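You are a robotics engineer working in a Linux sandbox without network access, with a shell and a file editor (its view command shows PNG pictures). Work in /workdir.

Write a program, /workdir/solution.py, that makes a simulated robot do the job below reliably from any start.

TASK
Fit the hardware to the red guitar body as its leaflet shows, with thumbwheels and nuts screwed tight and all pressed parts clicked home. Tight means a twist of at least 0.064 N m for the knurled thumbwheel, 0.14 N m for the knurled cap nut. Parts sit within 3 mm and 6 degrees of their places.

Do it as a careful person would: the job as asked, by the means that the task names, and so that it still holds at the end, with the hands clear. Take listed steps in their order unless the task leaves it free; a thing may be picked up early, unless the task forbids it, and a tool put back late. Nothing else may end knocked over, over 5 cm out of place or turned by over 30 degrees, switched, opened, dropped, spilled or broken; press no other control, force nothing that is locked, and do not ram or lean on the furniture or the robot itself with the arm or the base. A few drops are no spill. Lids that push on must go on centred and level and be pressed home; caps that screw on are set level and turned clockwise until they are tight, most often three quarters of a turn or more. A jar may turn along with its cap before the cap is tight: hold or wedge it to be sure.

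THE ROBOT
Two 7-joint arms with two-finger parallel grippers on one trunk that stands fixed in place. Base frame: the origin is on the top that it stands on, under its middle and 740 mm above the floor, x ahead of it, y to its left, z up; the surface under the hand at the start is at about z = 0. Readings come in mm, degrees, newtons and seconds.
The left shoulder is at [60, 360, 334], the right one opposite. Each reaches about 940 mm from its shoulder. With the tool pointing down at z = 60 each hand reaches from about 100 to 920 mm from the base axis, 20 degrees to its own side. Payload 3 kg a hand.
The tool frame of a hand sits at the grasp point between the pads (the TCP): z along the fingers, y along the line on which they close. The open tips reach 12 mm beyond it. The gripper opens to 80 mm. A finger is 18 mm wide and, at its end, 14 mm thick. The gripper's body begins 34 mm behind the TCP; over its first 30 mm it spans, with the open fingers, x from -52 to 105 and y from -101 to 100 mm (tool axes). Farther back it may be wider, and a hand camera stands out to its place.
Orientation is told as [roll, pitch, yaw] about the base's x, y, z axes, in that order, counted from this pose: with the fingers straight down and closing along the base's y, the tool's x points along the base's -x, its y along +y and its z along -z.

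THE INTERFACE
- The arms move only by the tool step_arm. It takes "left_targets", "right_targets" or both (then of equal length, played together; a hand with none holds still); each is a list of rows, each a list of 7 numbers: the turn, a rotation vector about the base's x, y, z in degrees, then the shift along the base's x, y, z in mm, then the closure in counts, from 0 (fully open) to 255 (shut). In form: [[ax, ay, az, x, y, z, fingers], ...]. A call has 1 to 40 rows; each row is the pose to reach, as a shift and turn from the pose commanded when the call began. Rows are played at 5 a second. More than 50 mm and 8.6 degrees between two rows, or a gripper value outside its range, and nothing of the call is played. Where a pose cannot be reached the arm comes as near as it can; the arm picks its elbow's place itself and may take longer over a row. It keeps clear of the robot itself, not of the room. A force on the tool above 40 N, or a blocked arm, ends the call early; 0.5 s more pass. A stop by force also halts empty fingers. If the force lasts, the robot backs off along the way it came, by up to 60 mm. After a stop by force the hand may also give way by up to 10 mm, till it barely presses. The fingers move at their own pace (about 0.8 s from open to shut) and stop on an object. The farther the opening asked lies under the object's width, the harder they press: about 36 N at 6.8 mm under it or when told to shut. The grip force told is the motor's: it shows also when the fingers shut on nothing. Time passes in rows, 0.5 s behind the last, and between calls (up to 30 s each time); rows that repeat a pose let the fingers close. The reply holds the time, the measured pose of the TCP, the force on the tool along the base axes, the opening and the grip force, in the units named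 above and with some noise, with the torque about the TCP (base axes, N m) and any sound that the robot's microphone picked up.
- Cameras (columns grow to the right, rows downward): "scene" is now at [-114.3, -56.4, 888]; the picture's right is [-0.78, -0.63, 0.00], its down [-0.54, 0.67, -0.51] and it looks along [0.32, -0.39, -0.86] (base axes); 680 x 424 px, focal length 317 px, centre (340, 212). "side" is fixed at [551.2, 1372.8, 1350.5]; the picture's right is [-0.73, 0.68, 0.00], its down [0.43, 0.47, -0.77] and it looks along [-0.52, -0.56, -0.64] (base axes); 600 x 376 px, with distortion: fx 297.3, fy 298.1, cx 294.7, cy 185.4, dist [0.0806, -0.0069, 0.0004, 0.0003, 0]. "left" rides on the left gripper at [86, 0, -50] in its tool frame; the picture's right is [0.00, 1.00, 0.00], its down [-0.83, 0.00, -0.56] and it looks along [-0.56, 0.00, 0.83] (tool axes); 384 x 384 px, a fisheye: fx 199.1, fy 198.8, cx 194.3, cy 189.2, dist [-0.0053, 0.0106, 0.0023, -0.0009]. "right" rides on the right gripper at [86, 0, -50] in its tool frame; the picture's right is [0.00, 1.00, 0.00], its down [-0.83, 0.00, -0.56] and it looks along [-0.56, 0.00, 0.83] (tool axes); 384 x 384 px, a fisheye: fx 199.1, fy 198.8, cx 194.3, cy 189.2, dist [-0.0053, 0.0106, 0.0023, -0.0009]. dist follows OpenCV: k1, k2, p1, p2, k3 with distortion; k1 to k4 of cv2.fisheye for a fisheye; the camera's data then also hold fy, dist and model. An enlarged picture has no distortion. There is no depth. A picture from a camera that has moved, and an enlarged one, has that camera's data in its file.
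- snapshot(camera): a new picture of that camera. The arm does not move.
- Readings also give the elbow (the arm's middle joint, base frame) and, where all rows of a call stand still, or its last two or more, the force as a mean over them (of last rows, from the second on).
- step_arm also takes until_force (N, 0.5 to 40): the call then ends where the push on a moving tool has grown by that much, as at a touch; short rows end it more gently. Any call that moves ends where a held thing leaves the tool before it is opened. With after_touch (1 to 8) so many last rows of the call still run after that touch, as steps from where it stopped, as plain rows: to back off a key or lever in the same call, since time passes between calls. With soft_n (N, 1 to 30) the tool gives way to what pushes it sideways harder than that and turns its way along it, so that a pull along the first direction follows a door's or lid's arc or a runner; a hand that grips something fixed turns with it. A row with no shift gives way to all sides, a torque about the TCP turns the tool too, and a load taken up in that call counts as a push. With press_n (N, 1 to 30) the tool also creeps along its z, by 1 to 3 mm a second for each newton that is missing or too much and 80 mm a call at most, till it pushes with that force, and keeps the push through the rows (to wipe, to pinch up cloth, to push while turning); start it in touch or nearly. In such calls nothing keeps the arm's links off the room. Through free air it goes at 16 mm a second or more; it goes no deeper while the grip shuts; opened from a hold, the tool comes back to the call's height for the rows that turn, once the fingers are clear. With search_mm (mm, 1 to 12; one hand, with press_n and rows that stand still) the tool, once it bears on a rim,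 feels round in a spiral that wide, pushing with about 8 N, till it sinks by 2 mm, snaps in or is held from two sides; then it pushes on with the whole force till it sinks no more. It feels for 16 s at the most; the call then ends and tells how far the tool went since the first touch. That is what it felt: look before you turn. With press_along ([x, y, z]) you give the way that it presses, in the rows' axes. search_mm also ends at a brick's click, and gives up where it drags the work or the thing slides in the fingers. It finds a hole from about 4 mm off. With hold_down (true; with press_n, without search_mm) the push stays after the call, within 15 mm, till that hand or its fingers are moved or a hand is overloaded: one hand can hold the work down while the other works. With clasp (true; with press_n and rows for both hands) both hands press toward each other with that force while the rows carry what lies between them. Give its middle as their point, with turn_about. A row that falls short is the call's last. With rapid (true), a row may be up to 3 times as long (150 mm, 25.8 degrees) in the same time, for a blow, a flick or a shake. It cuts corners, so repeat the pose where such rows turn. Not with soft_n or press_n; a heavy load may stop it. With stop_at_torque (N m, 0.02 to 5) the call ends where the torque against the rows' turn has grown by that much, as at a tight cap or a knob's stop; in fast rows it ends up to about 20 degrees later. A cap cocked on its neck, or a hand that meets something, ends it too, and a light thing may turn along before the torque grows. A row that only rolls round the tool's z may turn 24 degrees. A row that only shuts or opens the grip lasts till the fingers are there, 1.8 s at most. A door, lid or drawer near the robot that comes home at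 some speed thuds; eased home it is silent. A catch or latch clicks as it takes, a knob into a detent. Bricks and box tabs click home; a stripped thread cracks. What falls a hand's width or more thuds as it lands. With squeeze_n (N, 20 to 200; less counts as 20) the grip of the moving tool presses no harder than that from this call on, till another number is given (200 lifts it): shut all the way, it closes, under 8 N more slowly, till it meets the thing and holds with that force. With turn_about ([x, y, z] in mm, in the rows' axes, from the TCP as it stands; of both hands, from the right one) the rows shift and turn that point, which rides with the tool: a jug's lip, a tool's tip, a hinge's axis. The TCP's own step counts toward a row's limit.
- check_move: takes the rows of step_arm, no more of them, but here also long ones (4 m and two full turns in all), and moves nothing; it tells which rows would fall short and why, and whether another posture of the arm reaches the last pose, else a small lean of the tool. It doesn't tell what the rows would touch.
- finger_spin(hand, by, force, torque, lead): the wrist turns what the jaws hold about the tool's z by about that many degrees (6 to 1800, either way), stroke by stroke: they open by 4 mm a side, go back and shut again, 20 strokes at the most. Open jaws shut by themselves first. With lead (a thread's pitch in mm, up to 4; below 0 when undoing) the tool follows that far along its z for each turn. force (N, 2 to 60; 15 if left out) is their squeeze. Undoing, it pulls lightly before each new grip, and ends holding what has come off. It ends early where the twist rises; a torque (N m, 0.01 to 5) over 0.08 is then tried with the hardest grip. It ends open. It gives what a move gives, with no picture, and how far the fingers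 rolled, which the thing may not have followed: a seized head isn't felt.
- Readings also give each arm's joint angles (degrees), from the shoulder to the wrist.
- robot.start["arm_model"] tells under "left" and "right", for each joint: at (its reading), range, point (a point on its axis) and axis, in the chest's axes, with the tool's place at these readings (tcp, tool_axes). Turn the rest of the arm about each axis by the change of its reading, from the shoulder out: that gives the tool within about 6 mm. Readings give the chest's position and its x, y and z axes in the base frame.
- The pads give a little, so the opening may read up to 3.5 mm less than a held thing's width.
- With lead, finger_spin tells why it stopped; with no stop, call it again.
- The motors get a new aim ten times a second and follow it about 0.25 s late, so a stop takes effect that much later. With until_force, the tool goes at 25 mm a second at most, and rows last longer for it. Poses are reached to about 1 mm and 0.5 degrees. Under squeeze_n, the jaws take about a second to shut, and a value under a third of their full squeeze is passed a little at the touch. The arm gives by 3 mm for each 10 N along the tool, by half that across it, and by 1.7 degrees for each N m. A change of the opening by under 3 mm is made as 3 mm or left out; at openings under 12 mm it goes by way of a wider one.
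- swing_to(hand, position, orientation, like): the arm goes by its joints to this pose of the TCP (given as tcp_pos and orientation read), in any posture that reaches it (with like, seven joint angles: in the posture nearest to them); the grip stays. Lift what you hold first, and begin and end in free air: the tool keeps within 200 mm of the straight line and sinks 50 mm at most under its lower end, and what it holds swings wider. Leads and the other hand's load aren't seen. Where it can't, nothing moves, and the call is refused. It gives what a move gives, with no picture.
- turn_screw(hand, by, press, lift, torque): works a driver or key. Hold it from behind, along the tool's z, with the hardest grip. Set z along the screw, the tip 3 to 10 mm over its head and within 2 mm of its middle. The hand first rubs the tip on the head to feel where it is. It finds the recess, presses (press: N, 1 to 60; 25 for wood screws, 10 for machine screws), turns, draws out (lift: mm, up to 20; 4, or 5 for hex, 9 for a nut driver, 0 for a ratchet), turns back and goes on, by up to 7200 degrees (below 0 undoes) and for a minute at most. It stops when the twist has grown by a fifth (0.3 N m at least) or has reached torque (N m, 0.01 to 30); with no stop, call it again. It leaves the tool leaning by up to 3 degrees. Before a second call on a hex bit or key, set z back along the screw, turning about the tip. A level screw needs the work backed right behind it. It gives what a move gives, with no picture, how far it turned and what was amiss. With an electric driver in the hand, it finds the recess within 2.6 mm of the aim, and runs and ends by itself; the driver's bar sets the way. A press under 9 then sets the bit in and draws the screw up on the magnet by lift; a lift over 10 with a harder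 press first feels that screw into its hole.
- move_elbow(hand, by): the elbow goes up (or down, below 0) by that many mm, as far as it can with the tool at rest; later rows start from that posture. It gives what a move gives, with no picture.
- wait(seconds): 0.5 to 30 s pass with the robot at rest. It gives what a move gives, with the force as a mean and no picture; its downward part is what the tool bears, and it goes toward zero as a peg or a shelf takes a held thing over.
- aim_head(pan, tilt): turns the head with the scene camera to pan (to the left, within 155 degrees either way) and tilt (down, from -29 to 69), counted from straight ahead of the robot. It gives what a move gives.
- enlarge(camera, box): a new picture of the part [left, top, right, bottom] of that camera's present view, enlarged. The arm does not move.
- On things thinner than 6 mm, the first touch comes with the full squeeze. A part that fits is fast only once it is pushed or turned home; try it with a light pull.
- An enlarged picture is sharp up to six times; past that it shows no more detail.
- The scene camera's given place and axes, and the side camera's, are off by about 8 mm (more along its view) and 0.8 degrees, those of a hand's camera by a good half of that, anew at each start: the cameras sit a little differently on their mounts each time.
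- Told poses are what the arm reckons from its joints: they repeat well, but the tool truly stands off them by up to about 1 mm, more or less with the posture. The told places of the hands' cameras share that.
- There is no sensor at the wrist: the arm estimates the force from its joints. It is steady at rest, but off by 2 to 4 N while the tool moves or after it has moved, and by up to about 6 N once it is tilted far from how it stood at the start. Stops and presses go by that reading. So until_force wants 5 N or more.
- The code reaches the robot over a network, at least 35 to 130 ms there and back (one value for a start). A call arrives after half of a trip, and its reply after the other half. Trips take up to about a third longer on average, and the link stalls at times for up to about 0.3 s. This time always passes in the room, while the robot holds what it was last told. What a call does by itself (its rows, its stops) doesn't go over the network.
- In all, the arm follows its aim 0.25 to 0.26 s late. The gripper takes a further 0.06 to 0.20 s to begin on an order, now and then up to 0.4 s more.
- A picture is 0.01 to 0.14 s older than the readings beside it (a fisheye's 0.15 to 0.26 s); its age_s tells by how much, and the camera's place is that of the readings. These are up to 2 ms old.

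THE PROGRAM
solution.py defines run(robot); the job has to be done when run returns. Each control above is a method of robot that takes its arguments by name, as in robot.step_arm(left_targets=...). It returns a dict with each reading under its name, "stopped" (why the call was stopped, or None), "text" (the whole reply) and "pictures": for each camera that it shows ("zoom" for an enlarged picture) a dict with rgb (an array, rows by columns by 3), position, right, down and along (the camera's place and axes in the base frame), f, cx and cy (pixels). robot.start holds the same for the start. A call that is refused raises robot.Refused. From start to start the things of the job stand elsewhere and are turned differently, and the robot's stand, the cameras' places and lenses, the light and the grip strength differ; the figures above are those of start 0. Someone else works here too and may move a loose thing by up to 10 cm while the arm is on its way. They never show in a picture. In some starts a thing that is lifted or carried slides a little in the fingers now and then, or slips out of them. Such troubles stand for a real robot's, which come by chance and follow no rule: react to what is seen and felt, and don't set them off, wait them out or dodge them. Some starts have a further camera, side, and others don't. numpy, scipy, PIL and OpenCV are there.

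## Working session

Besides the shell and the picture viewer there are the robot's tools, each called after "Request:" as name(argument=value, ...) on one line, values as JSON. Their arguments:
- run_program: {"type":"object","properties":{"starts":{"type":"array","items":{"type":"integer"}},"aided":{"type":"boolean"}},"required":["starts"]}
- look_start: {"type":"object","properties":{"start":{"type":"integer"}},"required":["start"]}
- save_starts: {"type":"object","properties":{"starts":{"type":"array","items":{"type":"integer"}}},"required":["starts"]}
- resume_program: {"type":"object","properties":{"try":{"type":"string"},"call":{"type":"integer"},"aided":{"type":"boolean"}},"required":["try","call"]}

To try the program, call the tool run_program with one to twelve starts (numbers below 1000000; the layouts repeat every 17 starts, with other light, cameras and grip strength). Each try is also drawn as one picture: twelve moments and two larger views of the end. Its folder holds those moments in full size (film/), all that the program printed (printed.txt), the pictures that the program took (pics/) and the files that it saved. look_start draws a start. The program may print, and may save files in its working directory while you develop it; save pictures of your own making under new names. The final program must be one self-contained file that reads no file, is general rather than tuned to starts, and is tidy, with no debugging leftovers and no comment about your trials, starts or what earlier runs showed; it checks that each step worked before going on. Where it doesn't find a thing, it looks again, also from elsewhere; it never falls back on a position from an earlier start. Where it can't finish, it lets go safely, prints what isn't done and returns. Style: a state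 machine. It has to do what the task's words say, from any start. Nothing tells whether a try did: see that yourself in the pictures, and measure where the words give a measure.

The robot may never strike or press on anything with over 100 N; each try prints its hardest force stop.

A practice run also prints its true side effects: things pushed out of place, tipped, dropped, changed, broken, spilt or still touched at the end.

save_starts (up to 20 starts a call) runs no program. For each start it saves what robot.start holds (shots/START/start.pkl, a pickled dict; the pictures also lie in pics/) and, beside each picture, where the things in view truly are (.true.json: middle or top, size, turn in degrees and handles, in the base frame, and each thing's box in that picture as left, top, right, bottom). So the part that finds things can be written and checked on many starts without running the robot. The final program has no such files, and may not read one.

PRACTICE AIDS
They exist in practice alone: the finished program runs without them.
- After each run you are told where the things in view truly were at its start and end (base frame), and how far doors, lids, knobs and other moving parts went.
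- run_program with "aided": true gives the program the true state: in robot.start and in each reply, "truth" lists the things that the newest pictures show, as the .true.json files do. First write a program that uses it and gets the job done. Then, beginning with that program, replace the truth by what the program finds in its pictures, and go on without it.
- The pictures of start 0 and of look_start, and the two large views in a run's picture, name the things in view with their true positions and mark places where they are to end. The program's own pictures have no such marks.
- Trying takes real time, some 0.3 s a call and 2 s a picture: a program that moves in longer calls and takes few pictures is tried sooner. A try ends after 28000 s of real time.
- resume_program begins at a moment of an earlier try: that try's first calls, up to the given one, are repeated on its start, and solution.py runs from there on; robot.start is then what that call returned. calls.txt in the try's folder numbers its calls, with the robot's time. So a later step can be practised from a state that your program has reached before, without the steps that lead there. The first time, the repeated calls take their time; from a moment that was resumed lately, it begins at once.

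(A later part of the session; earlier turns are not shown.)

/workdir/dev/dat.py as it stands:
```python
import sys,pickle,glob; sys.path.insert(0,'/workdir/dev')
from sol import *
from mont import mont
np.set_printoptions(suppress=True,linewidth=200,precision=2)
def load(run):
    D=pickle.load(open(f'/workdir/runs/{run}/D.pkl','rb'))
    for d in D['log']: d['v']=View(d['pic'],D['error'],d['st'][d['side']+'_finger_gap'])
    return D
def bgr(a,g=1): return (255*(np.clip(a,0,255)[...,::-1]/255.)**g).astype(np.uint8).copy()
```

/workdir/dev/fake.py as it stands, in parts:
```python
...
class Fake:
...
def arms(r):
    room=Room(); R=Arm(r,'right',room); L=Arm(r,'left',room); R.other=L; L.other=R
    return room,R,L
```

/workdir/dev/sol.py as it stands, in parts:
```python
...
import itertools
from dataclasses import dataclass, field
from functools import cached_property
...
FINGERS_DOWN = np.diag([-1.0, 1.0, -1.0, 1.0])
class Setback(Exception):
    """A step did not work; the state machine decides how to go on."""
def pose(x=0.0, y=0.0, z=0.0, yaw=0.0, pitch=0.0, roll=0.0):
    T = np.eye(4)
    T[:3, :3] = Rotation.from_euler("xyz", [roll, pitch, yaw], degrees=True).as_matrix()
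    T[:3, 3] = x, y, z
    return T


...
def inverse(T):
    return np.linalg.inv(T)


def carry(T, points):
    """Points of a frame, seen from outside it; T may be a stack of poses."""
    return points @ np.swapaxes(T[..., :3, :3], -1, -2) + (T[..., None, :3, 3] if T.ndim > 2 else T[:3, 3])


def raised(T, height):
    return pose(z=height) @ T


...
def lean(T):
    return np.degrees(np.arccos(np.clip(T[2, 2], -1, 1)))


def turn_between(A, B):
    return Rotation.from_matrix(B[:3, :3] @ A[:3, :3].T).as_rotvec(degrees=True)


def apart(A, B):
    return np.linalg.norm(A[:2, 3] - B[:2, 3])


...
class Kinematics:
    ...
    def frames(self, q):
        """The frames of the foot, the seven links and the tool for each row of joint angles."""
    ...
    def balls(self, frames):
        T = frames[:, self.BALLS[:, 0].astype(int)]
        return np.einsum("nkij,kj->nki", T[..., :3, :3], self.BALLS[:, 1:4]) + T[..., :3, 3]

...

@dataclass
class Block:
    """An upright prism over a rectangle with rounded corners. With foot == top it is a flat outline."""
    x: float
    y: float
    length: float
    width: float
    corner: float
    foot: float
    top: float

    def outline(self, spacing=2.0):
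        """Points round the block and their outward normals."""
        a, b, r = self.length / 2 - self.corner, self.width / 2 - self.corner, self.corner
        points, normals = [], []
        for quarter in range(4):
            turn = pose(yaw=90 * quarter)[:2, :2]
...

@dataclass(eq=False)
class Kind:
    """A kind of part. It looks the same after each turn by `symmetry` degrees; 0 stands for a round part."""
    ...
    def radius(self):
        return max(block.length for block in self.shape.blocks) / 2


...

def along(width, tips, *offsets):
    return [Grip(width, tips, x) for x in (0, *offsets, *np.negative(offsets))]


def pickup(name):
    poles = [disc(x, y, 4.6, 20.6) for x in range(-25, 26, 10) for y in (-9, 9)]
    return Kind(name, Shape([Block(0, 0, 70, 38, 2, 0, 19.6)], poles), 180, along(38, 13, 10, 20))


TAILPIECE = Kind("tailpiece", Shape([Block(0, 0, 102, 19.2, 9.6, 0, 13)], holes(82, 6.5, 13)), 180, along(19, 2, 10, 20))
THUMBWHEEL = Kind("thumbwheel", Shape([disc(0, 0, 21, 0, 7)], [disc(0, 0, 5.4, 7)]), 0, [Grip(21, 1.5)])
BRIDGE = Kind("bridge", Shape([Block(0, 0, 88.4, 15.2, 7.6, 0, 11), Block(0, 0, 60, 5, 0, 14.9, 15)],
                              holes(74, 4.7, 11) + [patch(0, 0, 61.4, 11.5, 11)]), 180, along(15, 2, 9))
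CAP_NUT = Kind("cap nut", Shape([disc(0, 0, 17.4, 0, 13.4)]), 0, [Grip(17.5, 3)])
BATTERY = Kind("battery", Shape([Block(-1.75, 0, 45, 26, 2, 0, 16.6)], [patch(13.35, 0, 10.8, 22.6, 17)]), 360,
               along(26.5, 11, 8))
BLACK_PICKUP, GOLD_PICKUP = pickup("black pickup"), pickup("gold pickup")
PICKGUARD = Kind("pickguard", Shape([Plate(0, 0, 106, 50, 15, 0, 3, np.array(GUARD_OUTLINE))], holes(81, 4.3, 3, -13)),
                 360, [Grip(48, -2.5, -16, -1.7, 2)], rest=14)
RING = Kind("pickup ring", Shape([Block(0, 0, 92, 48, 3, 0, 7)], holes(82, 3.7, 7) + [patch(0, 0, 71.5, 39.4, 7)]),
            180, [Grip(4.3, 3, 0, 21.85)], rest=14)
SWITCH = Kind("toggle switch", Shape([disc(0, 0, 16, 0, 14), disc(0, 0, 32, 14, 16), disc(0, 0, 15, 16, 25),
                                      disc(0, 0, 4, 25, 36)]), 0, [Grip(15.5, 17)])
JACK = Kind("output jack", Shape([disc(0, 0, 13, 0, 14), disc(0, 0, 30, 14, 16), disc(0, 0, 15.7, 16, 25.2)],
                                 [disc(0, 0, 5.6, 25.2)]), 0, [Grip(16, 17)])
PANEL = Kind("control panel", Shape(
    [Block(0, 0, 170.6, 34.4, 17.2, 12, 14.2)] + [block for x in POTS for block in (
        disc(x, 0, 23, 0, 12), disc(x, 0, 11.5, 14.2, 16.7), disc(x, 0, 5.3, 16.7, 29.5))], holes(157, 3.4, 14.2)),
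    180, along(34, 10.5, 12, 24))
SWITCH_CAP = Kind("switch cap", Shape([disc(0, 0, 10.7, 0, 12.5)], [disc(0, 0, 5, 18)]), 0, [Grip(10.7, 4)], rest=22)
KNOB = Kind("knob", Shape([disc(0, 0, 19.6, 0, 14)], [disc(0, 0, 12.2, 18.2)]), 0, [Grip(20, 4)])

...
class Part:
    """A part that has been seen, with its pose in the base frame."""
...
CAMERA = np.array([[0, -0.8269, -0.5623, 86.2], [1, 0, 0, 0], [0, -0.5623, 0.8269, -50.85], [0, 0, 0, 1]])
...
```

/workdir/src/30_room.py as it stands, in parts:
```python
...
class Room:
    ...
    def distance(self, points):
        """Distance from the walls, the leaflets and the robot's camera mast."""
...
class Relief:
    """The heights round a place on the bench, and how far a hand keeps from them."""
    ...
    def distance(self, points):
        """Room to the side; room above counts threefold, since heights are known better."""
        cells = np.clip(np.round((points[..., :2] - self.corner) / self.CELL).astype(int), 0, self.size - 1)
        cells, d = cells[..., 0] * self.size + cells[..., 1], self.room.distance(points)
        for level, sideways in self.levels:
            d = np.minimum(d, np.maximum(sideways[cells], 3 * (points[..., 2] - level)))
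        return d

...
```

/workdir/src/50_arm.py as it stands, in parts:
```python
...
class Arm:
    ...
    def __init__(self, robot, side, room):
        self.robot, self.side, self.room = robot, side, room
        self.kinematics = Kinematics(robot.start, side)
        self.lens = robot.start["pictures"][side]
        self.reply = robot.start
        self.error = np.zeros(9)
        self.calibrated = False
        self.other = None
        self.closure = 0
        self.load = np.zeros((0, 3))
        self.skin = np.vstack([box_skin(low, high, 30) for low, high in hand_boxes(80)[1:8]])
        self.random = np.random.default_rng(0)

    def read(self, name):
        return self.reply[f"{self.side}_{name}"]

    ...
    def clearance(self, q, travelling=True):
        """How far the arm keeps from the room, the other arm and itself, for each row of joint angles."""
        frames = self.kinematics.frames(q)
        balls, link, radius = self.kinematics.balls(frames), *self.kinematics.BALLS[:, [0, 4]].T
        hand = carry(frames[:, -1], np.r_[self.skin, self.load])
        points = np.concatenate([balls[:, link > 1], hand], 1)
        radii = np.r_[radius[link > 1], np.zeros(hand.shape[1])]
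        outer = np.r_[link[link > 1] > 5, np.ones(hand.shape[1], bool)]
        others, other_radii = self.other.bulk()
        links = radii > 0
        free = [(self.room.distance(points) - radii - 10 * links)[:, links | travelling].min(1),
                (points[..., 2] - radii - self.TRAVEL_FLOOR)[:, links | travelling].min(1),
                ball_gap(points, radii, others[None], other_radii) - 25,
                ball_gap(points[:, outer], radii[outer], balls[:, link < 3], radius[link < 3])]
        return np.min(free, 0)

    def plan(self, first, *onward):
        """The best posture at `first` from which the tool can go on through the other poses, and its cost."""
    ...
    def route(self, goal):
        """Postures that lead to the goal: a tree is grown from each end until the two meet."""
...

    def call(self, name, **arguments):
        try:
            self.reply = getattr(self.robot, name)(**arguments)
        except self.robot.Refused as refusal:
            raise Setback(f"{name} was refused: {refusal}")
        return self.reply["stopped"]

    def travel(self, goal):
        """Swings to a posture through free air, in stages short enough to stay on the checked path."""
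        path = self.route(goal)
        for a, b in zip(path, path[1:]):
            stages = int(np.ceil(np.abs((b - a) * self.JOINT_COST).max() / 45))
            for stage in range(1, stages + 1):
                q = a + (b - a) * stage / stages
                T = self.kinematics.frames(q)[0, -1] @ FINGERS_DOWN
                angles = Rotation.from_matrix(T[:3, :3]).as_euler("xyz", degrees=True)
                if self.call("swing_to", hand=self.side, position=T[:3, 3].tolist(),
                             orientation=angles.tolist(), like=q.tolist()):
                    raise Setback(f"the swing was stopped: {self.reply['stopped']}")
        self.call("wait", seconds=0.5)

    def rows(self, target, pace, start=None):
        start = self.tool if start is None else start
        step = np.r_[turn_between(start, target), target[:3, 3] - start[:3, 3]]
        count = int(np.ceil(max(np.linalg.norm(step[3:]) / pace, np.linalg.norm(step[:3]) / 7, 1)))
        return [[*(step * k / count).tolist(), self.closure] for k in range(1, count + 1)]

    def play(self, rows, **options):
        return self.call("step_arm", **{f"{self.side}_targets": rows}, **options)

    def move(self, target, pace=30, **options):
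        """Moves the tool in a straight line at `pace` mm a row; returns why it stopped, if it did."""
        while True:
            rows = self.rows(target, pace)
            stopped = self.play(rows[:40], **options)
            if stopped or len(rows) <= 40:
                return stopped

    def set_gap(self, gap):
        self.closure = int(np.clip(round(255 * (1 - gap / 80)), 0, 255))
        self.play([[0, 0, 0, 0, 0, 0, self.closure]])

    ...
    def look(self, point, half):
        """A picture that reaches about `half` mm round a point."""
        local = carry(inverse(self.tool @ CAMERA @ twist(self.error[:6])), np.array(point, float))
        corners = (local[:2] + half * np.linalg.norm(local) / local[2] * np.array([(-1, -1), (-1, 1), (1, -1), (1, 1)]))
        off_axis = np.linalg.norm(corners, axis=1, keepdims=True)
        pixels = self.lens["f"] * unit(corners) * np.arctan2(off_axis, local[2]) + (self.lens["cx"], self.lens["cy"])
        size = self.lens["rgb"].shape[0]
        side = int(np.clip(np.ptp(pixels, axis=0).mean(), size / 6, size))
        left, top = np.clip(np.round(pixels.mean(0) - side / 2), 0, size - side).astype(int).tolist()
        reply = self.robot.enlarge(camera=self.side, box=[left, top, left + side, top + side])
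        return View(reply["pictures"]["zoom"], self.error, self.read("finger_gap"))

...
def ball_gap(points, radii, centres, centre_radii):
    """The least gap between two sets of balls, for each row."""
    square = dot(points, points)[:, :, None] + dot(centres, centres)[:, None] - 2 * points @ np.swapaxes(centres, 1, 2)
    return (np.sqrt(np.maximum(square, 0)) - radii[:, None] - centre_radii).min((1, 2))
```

```bash
cd /workdir && python3 - <<'E'
s=open('src/50_arm.py').read()
s=s.replace('''        self.closure = 0
''','''        self.closure = 0
        self.settled = True
        self.refused = []
''')
s=s.replace('''        free = [(self.room.distance(points) - radii - 10 * links)[:, links | travelling].min(1),''','''        free = [(self.room.distance(points) - radii - np.where(outer, 3, 10) * links)[:, links | travelling].min(1),''')
s=s.replace('''radius[link < 3])]
        return np.min(free, 0)''','''radius[link < 3]),
                ball_gap(balls[:, link == 5], radius[link == 5], balls[:, link < 3], radius[link < 3]) - 20]
        free += [np.linalg.norm((np.atleast_2d(q) - bad) * self.JOINT_COST, axis=1) - 8 for bad in self.refused]
        return np.min(free, 0)''')
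a=s.index("    def call(self"); b=s.index("    def rows(self")
s=s[:a]+'''    def call(self, name, **arguments):
        try:
            self.reply = getattr(self.robot, name)(**arguments)
        except self.robot.Refused as refusal:
            raise Setback(f"{name} was refused: {refusal}")
        self.settled = name == "wait"
        return self.reply["stopped"]

    def settle(self):
        if not self.settled:
            self.call("wait", seconds=0.5)

    def swing(self, q):
        """One stage of a journey; False if the robot will not take that posture."""
        T = self.kinematics.frames(q)[0, -1] @ FINGERS_DOWN
        angles = Rotation.from_matrix(T[:3, :3]).as_euler("xyz", degrees=True)
        try:
            stopped = self.call("swing_to", hand=self.side, position=T[:3, 3].tolist(), orientation=angles.tolist(),
                                like=q.tolist())
        except Setback:
            self.refused.append(q)
            return False
        if stopped:
            raise Setback(f"the swing was stopped: {stopped}")
        return np.abs(self.joints - q).max() < 30

    def travel(self, goal):
        """Swings to a posture through free air, in stages short enough to stay on the checked path."""
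        for _ in range(6):
            if self.clearance(goal)[0] < 0:
                break
            path, stages = self.route(goal), []
            for a, b in zip(path, path[1:]):
                stages += list(np.linspace(a, b, 2 + int(np.abs((b - a) * self.JOINT_COST).max() / 45))[1:])
            if all(self.swing(q) for q in stages):
                return self.settle()
        raise Setback(f"the {self.side} arm cannot swing there")

'''+s[b:]
s=s.replace('''    def set_gap(self, gap):''','''    def ease(self, target, pace=30):
        """Moves the tool to a pose and takes up what the motors fall short by."""
        self.settle()
        for _ in range(4):
            if self.move(target, pace):
                raise Setback(f"the move was stopped: {self.reply['stopped']}")
            self.settle()
            if apart(self.tool, target) < 0.2 and np.linalg.norm(turn_between(self.tool, target)) < 0.2:
                break

    def set_gap(self, gap):''')
s=s.replace('''        local = carry(inverse(self.tool @ CAMERA''','''        self.settle()
        local = carry(inverse(self.tool @ CAMERA''')
open('src/50_arm.py','w').write(s)

s=open('src/30_room.py').read()
s=s.replace("self.room.distance(points)\n        for level","np.minimum(self.room.distance(points), 8 * points[..., 2] - 3)\n        for level")
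s=s.replace('''        cells, d = cells[..., 0] * self.size + cells[..., 1], np.minimum(''','''        cells = cells[..., 0] * self.size + cells[..., 1]
        d = np.minimum(''')
open('src/30_room.py','w').write(s)

s=open('src/25_parts.py').read()
a=s.index('@dataclass\nclass Grip'); b=s.index('@dataclass(eq=False)\nclass Kind')
s=s[:a]+'''@dataclass
class Grip:
    """Where the pads take a part: its width there, the fingertips' height over its foot, and their place.

    At need the fingertips may go `spare` mm higher. A grip that is not `fit` serves only to move the part.
    """
    width: float
    tips: float
    spare: float
    x: float = 0.0
    y: float = 0.0
    yaw: float = 0.0
    fit: bool = True


'''+s[b:]
s=s.replace('''def along(width, tips, *offsets):
    return [Grip(width, tips, x) for x in (0, *offsets, *np.negative(offsets))]''','''def along(width, tips, spare, near, far):
    return [Grip(width, tips, spare, x, fit=abs(x) <= near) for x in (0, near, -near, far, -far)]''')
s=s.replace("along(38, 13, 10, 20))","\n                along(38, 13.5, 2, 10, 22) + [Grip(70, 8, 7, yaw=90, fit=False)])").replace("180, \n","180,\n")
s=s.replace("180, along(19, 2, 10, 20))","180,\n                 along(19, 2, 7, 12, 32))").replace("[Grip(21, 1.5)]","[Grip(21, 1.5, 2)]").replace("along(15, 2, 9)","along(15, 2, 5, 9, 27)")
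s=s.replace("[Grip(17.5, 3)]","[Grip(17.5, 3, 7)]").replace("along(26.5, 11, 8))","along(26.5, 11, 2, 6, 12) + [Grip(48.5, 5, 5, yaw=90, fit=False)])")
s=s.replace("[Grip(48, -2.5, -16, -1.7, 2)]","[Grip(48, -2.5, 1, -16, -1.7, 2)]").replace("[Grip(4.3, 3, 0, 21.85)]","[Grip(4.3, 3, 1, 0, side * 21.85) for side in (1, -1)]")
s=s.replace("[Grip(15.5, 17)]","[Grip(15.5, 17, 4), Grip(4, 26, 4, fit=False)]").replace("[Grip(16, 17)]","[Grip(16, 17, 4.5)]")
s=s.replace("along(34, 10.5, 12, 24))","[Grip(43.3, 17.5, 6, yaw=90)] + [Grip(34, 9, 2, x, fit=False) for x in (-38, 0, 38)])").replace("[Grip(10.7, 4)]","[Grip(10.7, 4, 4)]").replace("[Grip(20, 4)]","[Grip(20, 4, 7)]")
open('src/25_parts.py','w').write(s)
E
cat > src/60_grasp.py <<'E'


# ---------------------------------------------------------------------------------- choosing grasps

HOVER = 140      # the height of the TCP at which journeys begin and end


@dataclass
class Grasp:
    """A way to take a part: the tool's pose in the part's frame, and the arm and posture to come in with."""
    grip: Grip
    tool: np.ndarray
    gap: float
    cost: float
    square: bool = True
    arm: Arm = None
    posture: np.ndarray = None


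def hovering(tool):
    return raised(tool, max(HOVER - tool[2, 3], 30))


def crowding(clearance):
    return np.where(clearance > 0.5, 8, 60) * np.maximum(0, 6 - clearance) ** 2


def make_grasp(grip, turn, skew=0.0, pitch=0.0, shift=0.0, rise=0.0):
    """The grasp at a grip, with the hand turned, skewed, pitched, shifted along its pads and raised."""
    tips = grip.tips + rise + 4 * np.cos(np.radians(pitch)) + 9 * abs(np.sin(np.radians(pitch)))
    tool = pose(grip.x, grip.y, tips, yaw=grip.yaw + turn + skew) @ pose(x=shift, pitch=pitch) @ pose(z=8) @ FINGERS_DOWN
    span = (grip.width + 18 * abs(np.sin(np.radians(skew)))) / np.cos(np.radians(skew))
    cost = 3 * abs(grip.x) + 0.15 * pitch ** 2 + 0.2 * skew ** 2 + 2 * shift ** 2 + 60 * (rise / grip.spare) ** 2
    return Grasp(grip, tool, np.clip(span + 7, 14, 80), cost, grip.fit and not (skew or pitch or shift or rise))


def weigh(grasps, part, relief):
    """Adds to each grasp's cost for how narrowly the hand passes its surroundings; returns the clearances."""
    gaps, clearance = np.ceil([grasp.gap for grasp in grasps]), np.zeros(len(grasps))
    tools = part.pose @ np.array([grasp.tool for grasp in grasps])
    for gap in np.unique(gaps):
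        clearance[gaps == gap] = relief.clearance(tools[gaps == gap], gap)
    for grasp, extra in zip(grasps, crowding(clearance)):
        grasp.cost += extra
    return clearance


def square_grasps(part, relief):
    """All grasps with the fingers straight down that have room."""
    turns = range(0, 360, 180 if part.kind.symmetry else 10)
    grasps = [make_grasp(grip, turn) for grip in part.kind.grips for turn in turns]
    return [grasp for grasp, clearance in zip(grasps, weigh(grasps, part, relief)) if clearance > 1]


def slanted_grasps(part, relief, random):
    """Grasps for a tight place: drawn at random, and then again and again near the best so far."""
    kind, grasps, draws, clearances = part.kind, [], [], []
    spread = np.array([180 * (not kind.symmetry), 20 * (kind.radius > 2 * kind.grips[0].width), 20, 4, 0.5])
    for narrowing in (None, 0.3, 0.12, 0.05):
        if narrowing is None:
            fresh = [(kind.grips[k % len(kind.grips)], np.array([180 * random.integers(2), 0, 0, 0, 0.2]))
                     for k in range(900)]
        else:
            fresh = [draws[k] for k in np.argsort([grasp.cost for grasp in grasps])[:20]] * 15
        fresh = [(grip, np.clip(mean + (narrowing or 1) * spread * random.normal(size=5),
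                                (-np.inf, -40, -45, -6, 0), (np.inf, 40, 45, 6, 1))) for grip, mean in fresh]
        batch = [make_grasp(grip, *values[:4], values[4] * grip.spare) for grip, values in fresh]
        clearances += list(weigh(batch, part, relief))
        grasps, draws = grasps + batch, draws + fresh
    return [grasp for grasp, clearance in zip(grasps, clearances) if clearance > 0.3]


def cheapest(arm, options, tries=60):
    """Of (cost, tool pose, item) options, the one that the arm does best: its whole cost, posture and item."""
    best, failed = (np.inf, None, None), []
    for cost, tool, item in sorted(options, key=lambda option: option[0]):
        if cost + 40 > best[0] or len(failed) > tries:
            break
        if any(np.abs(tool - other)[:3, :3].max() < 0.1 and apart(tool, other) < 8 for other in failed):
            continue
        posture, effort = arm.plan(hovering(tool), raised(tool, 35), tool)
        failed.append(tool)
        if cost + effort < best[0]:
            best = cost + effort, posture, item
    return best


def choose_grasp(arms, room, part, random):
    """The best grasp for fitting the part; failing a good one, a grasp to move it to a better place."""
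    relief, best = Relief(room, part.pose[:3, 3], part), None
    square = square_grasps(part, relief)
    choices = ((arms[0], 0, lambda: [grasp for grasp in square if grasp.square]), (arms[0], 250, lambda: square),
               (arms[0], 250, lambda: slanted), (arms[1], 400, lambda: square + slanted))
    slanted = []
    for index, (arm, surcharge, grasps) in enumerate(choices):
        if best and best.cost < surcharge + 100:
            break
        if index == 2:
            slanted = slanted_grasps(part, relief, random)
        cost, posture, grasp = cheapest(arm, [(grasp.cost, part.pose @ grasp.tool, grasp) for grasp in grasps()])
        if grasp and (best is None or cost + surcharge < best.cost):
            best = replace(grasp, cost=cost + surcharge, arm=arm, posture=posture, square=index == 0)
    return best
E
sed -i 's/from dataclasses import dataclass, field/from dataclasses import dataclass, field, replace/' src/00_head.py
python3 dev/build.py
cat > dev/truthparts.py <<'E'
from sol import *
import pickle
KN={'gold pickup':(GOLD_PICKUP,90),'black pickup':(BLACK_PICKUP,90),'preamp battery':(BATTERY,0),'guitar bridge':(BRIDGE,90),'gold tailpiece':(TAILPIECE,90),'white pickguard':(PICKGUARD,180),'four-pot control panel':(PANEL,0),'toggle switch':(SWITCH,0),'orange switch cap':(SWITCH_CAP,0),'gold output jack':(JACK,0),'knurled thumbwheel':(THUMBWHEEL,0),'knurled cap nut':(CAP_NUT,0),'black control knob':(KNOB,0),'cream pickup ring':(RING,90)}
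TRUTH=pickle.load(open('/workdir/dev/truth.pkl','rb'))
def as_parts(things):
    return [Part(KN[t['name']][0],pose(*t['centre'][:2],t['foot_top_z'][0],yaw=(t['yaw']+KN[t['name']][1]) if KN[t['name']][0].symmetry else 0)) for t in things if t['name'] in KN]
def true_parts(n): return as_parts(TRUTH[n%17]['things'])
E
cat > dev/t6.py <<'E'
import sys,time; sys.path.insert(0,"/workdir/dev")
from dat import *
from fake import *
from truthparts import *
np.set_printoptions(precision=0)
for n in map(int,sys.argv[1:]):
    r=Fake(n); room,R,L=arms(r); room.guitar=TRUTH[n]['G']; room.parts=true_parts(n); rng=np.random.default_rng(0); t0=time.time()
    def put(A,T): q=A.plan(T@FINGERS_DOWN)[0]; A.swing(q)
    put(L,pose(220,660,400,yaw=60)); put(R,pose(330,-400,720)); out=[]
    for p in room.parts:
        g=choose_grasp((R,L),room,p,rng)
        if g is None: out.append('NONE %s %s'%(p.kind.name,p.pose[:2,3]))
        elif not g.square or g.cost>250: out.append('%s %s %s%s c%d tilt%d cl%.1f'%(p.kind.name,p.pose[:2,3],g.arm.side[0],'' if g.square else '-relay',g.cost,180-lean(g.tool),Relief(room,p.pose[:3,3],p).clearance((p.pose@g.tool)[None],g.gap)[0]))
    print(n,'%.0fs'%(time.time()-t0),'; '.join(out),flush=True)
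E
export OMP_NUM_THREADS=1 OPENBLAS_NUM_THREADS=1; (python3 dev/t6.py 0 1 2 3 5 6 7 8 > /tmp/a.txt 2>&1 &  python3 dev/t6.py 9 10 11 12 13 14 15 > /tmp/b.txt 2>&1; wait); cat /tmp/a.txt /tmp/b.txt
```

```text
0 6s gold pickup [143. -46.] r-relay c427 tilt5 cl39.9; black pickup [ 213. -177.] r c259 tilt0 cl56.3; NONE battery [ 189. -374.]; bridge [ 194. -528.] r-relay c498 tilt9 cl6.4
1 6s NONE black pickup [ 673. -174.]; battery [ 281. -281.] r-relay c449 tilt11 cl7.7; bridge [ 184. -698.] r-relay c364 tilt7 cl5.7; tailpiece [ 159. -587.] r-relay c540 tilt0 cl5.6; knob [ 586. -746.] r-relay c344 tilt7 cl5.9; NONE output jack [ 662. -736.]; NONE thumbwheel [ 390. -723.]
2 6s black pickup [144. -94.] r c275 tilt0 cl21.2; NONE bridge [ 115. -474.]; tailpiece [ 304. -390.] l-relay c566 tilt1 cl6.5; knob [ 221. -304.] r-relay c515 tilt6 cl20.7; NONE knob [ 505. -306.]; NONE toggle switch [ 115. -248.]; output jack [ 256. -444.] r-relay c532 tilt6 cl17.7
3 5s black pickup [ 201. -203.] l-relay c489 tilt5 cl22.3; NONE battery [ 184. -397.]; tailpiece [ 156. -602.] r c257 tilt0 cl13.0; knob [ 343. -806.] r-relay c373 tilt12 cl6.1; output jack [ 361. -605.] r-relay c331 tilt0 cl5.4; cap nut [ 437. -179.] r-relay c398 tilt0 cl4.6; NONE thumbwheel [ 501. -565.]
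5 4s NONE bridge [ 213. -434.]; tailpiece [ 186. -603.] r c264 tilt0 cl13.0; knob [ 255. -477.] r-relay c470 tilt8 cl7.2
6 5s NONE gold pickup [ 160. -240.]; black pickup [ 106. -115.] r-relay c467 tilt11 cl61.0; bridge [ 237. -523.] r-relay c530 tilt5 cl18.7; tailpiece [ 670. -636.] r-relay c618 tilt9 cl5.7; NONE knob [ 656. -528.]
7 6s black pickup [ 166. -208.] r-relay c489 tilt6 cl32.2; NONE bridge [ 197. -422.]; tailpiece [ 126. -620.] r c256 tilt0 cl13.0; knob [ 327. -582.] r-relay c413 tilt6 cl5.4; NONE knob [ 463. -575.]; toggle switch [ 678. -762.] r-relay c456 tilt18 cl5.3; cap nut [ 509. -165.] r-relay c374 tilt9 cl4.6
8 5s tailpiece [ 194. -227.] r-relay c574 tilt10 cl15.5; NONE knob [ 142. -458.]; knob [ 504. -477.] r-relay c535 tilt22 cl3.1; knob [ 242. -471.] r-relay c469 tilt9 cl15.0; NONE knob [ 674. -535.]; toggle switch [ 524. -266.] r-relay c310 tilt12 cl5.8; output jack [ 661. -666.] r-relay c378 tilt12 cl5.8
9 4s black pickup [  98. -106.] r c252 tilt0 cl37.9; bridge [ 279. -632.] r-relay c429 tilt6 cl5.6; knob [ 147. -542.] r-relay c460 tilt6 cl13.7; knob [ 581. -643.] r-relay c353 tilt11 cl5.4; knob [ 541. -637.] r c282 tilt0 cl1.1; knob [ 511. -587.] r-relay c368 tilt8 cl5.3; thumbwheel [ 231. -310.] r-relay c496 tilt4 cl6.8
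10 8s gold pickup [112. 189.] r-relay c486 tilt22 cl28.0; NONE battery [425. -86.]; NONE bridge [ 189. -396.]; tailpiece [ 210. -244.] r-relay c568 tilt10 cl6.8; knob [ 579. -536.] r-relay c368 tilt15 cl5.4; knob [ 250. -474.] r-relay c473 tilt10 cl6.4; NONE knob [ 514. -461.]; thumbwheel [ 122. -551.] r-relay c481 tilt6 cl9.3
11 6s NONE black pickup [159. 250.]; bridge [187. -94.] r-relay c444 tilt6 cl14.7; tailpiece [ 100. -187.] r-relay c607 tilt5 cl13.0; control panel [ 312. -403.] r-relay c426 tilt20 cl24.3; NONE knob [ 526. -262.]; NONE knob [514. -52.]; knob [ 230. -483.] r-relay c639 tilt18 cl16.9; toggle switch [ 320. -328.] r c256 tilt0 cl24.1
12 5s NONE battery [ 66. 230.]; NONE bridge [ 146. -237.]; knob [517.  62.] r-relay c637 tilt12 cl1.1; knob [ 328. -282.] r-relay c570 tilt11 cl5.3; knob [ 582. -324.] r-relay c440 tilt24 cl6.1; NONE toggle switch [ 207. -337.]
13 4s bridge [ 142. -544.] r-relay c535 tilt5 cl6.0; knob [ 614. -730.] r-relay c438 tilt18 cl5.1
14 6s gold pickup [ 165. -236.] l-relay c525 tilt11 cl22.6; NONE bridge [ 158. -463.]; tailpiece [ 117. -577.] r-relay c468 tilt7 cl13.0; NONE knob [ 522. -382.]; knob [ 666. -782.] r-relay c484 tilt26 cl6.0; thumbwheel [ 212. -572.] r c264 tilt0 cl8.6
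15 7s black pickup [ 165. -194.] r-relay c474 tilt7 cl48.5; NONE battery [ 194. -324.]; tailpiece [  61. -586.] r-relay c509 tilt8 cl13.0; NONE knob [ 665. -804.]; knob [ 270. -570.] r c402 tilt0 cl1.4; NONE knob [ 502. -563.]; output jack [ 694. -738.] r-relay c461 tilt14 cl11.1; cap nut [ 504. -177.] r-relay c432 tilt7 cl2.7; thumbwheel [ 403. -812.] r-relay c395 tilt16 cl5.5
```

```bash
cd /workdir && ls src dev && wc -l src/*.py
```

```text
dev:
__pycache__
build.py
common.py
dat.py
ef.py
exp.py
fake.py
g.npy
g50.npy
gfit.py
gfit2.py
gfit50.py
grid.py
kin.py
mktruth.py
mont.py
ortho0.py
pfit.py
pins.py
sol.py
sph.py
t1.py
t2.py
t3.py
t4.py
t5.py
t6.py
t_kin.py
tap.py
truth.pkl
truthparts.py
x.py

src:
00_head.py
10_kin.py
20_shape.py
25_parts.py
30_room.py
40_view.py
50_arm.py
60_grasp.py
   71 src/00_head.py
   90 src/10_kin.py
  140 src/20_shape.py
  109 src/25_parts.py
   68 src/30_room.py
  195 src/40_view.py
  239 src/50_arm.py
  103 src/60_grasp.py
 1015 total
```

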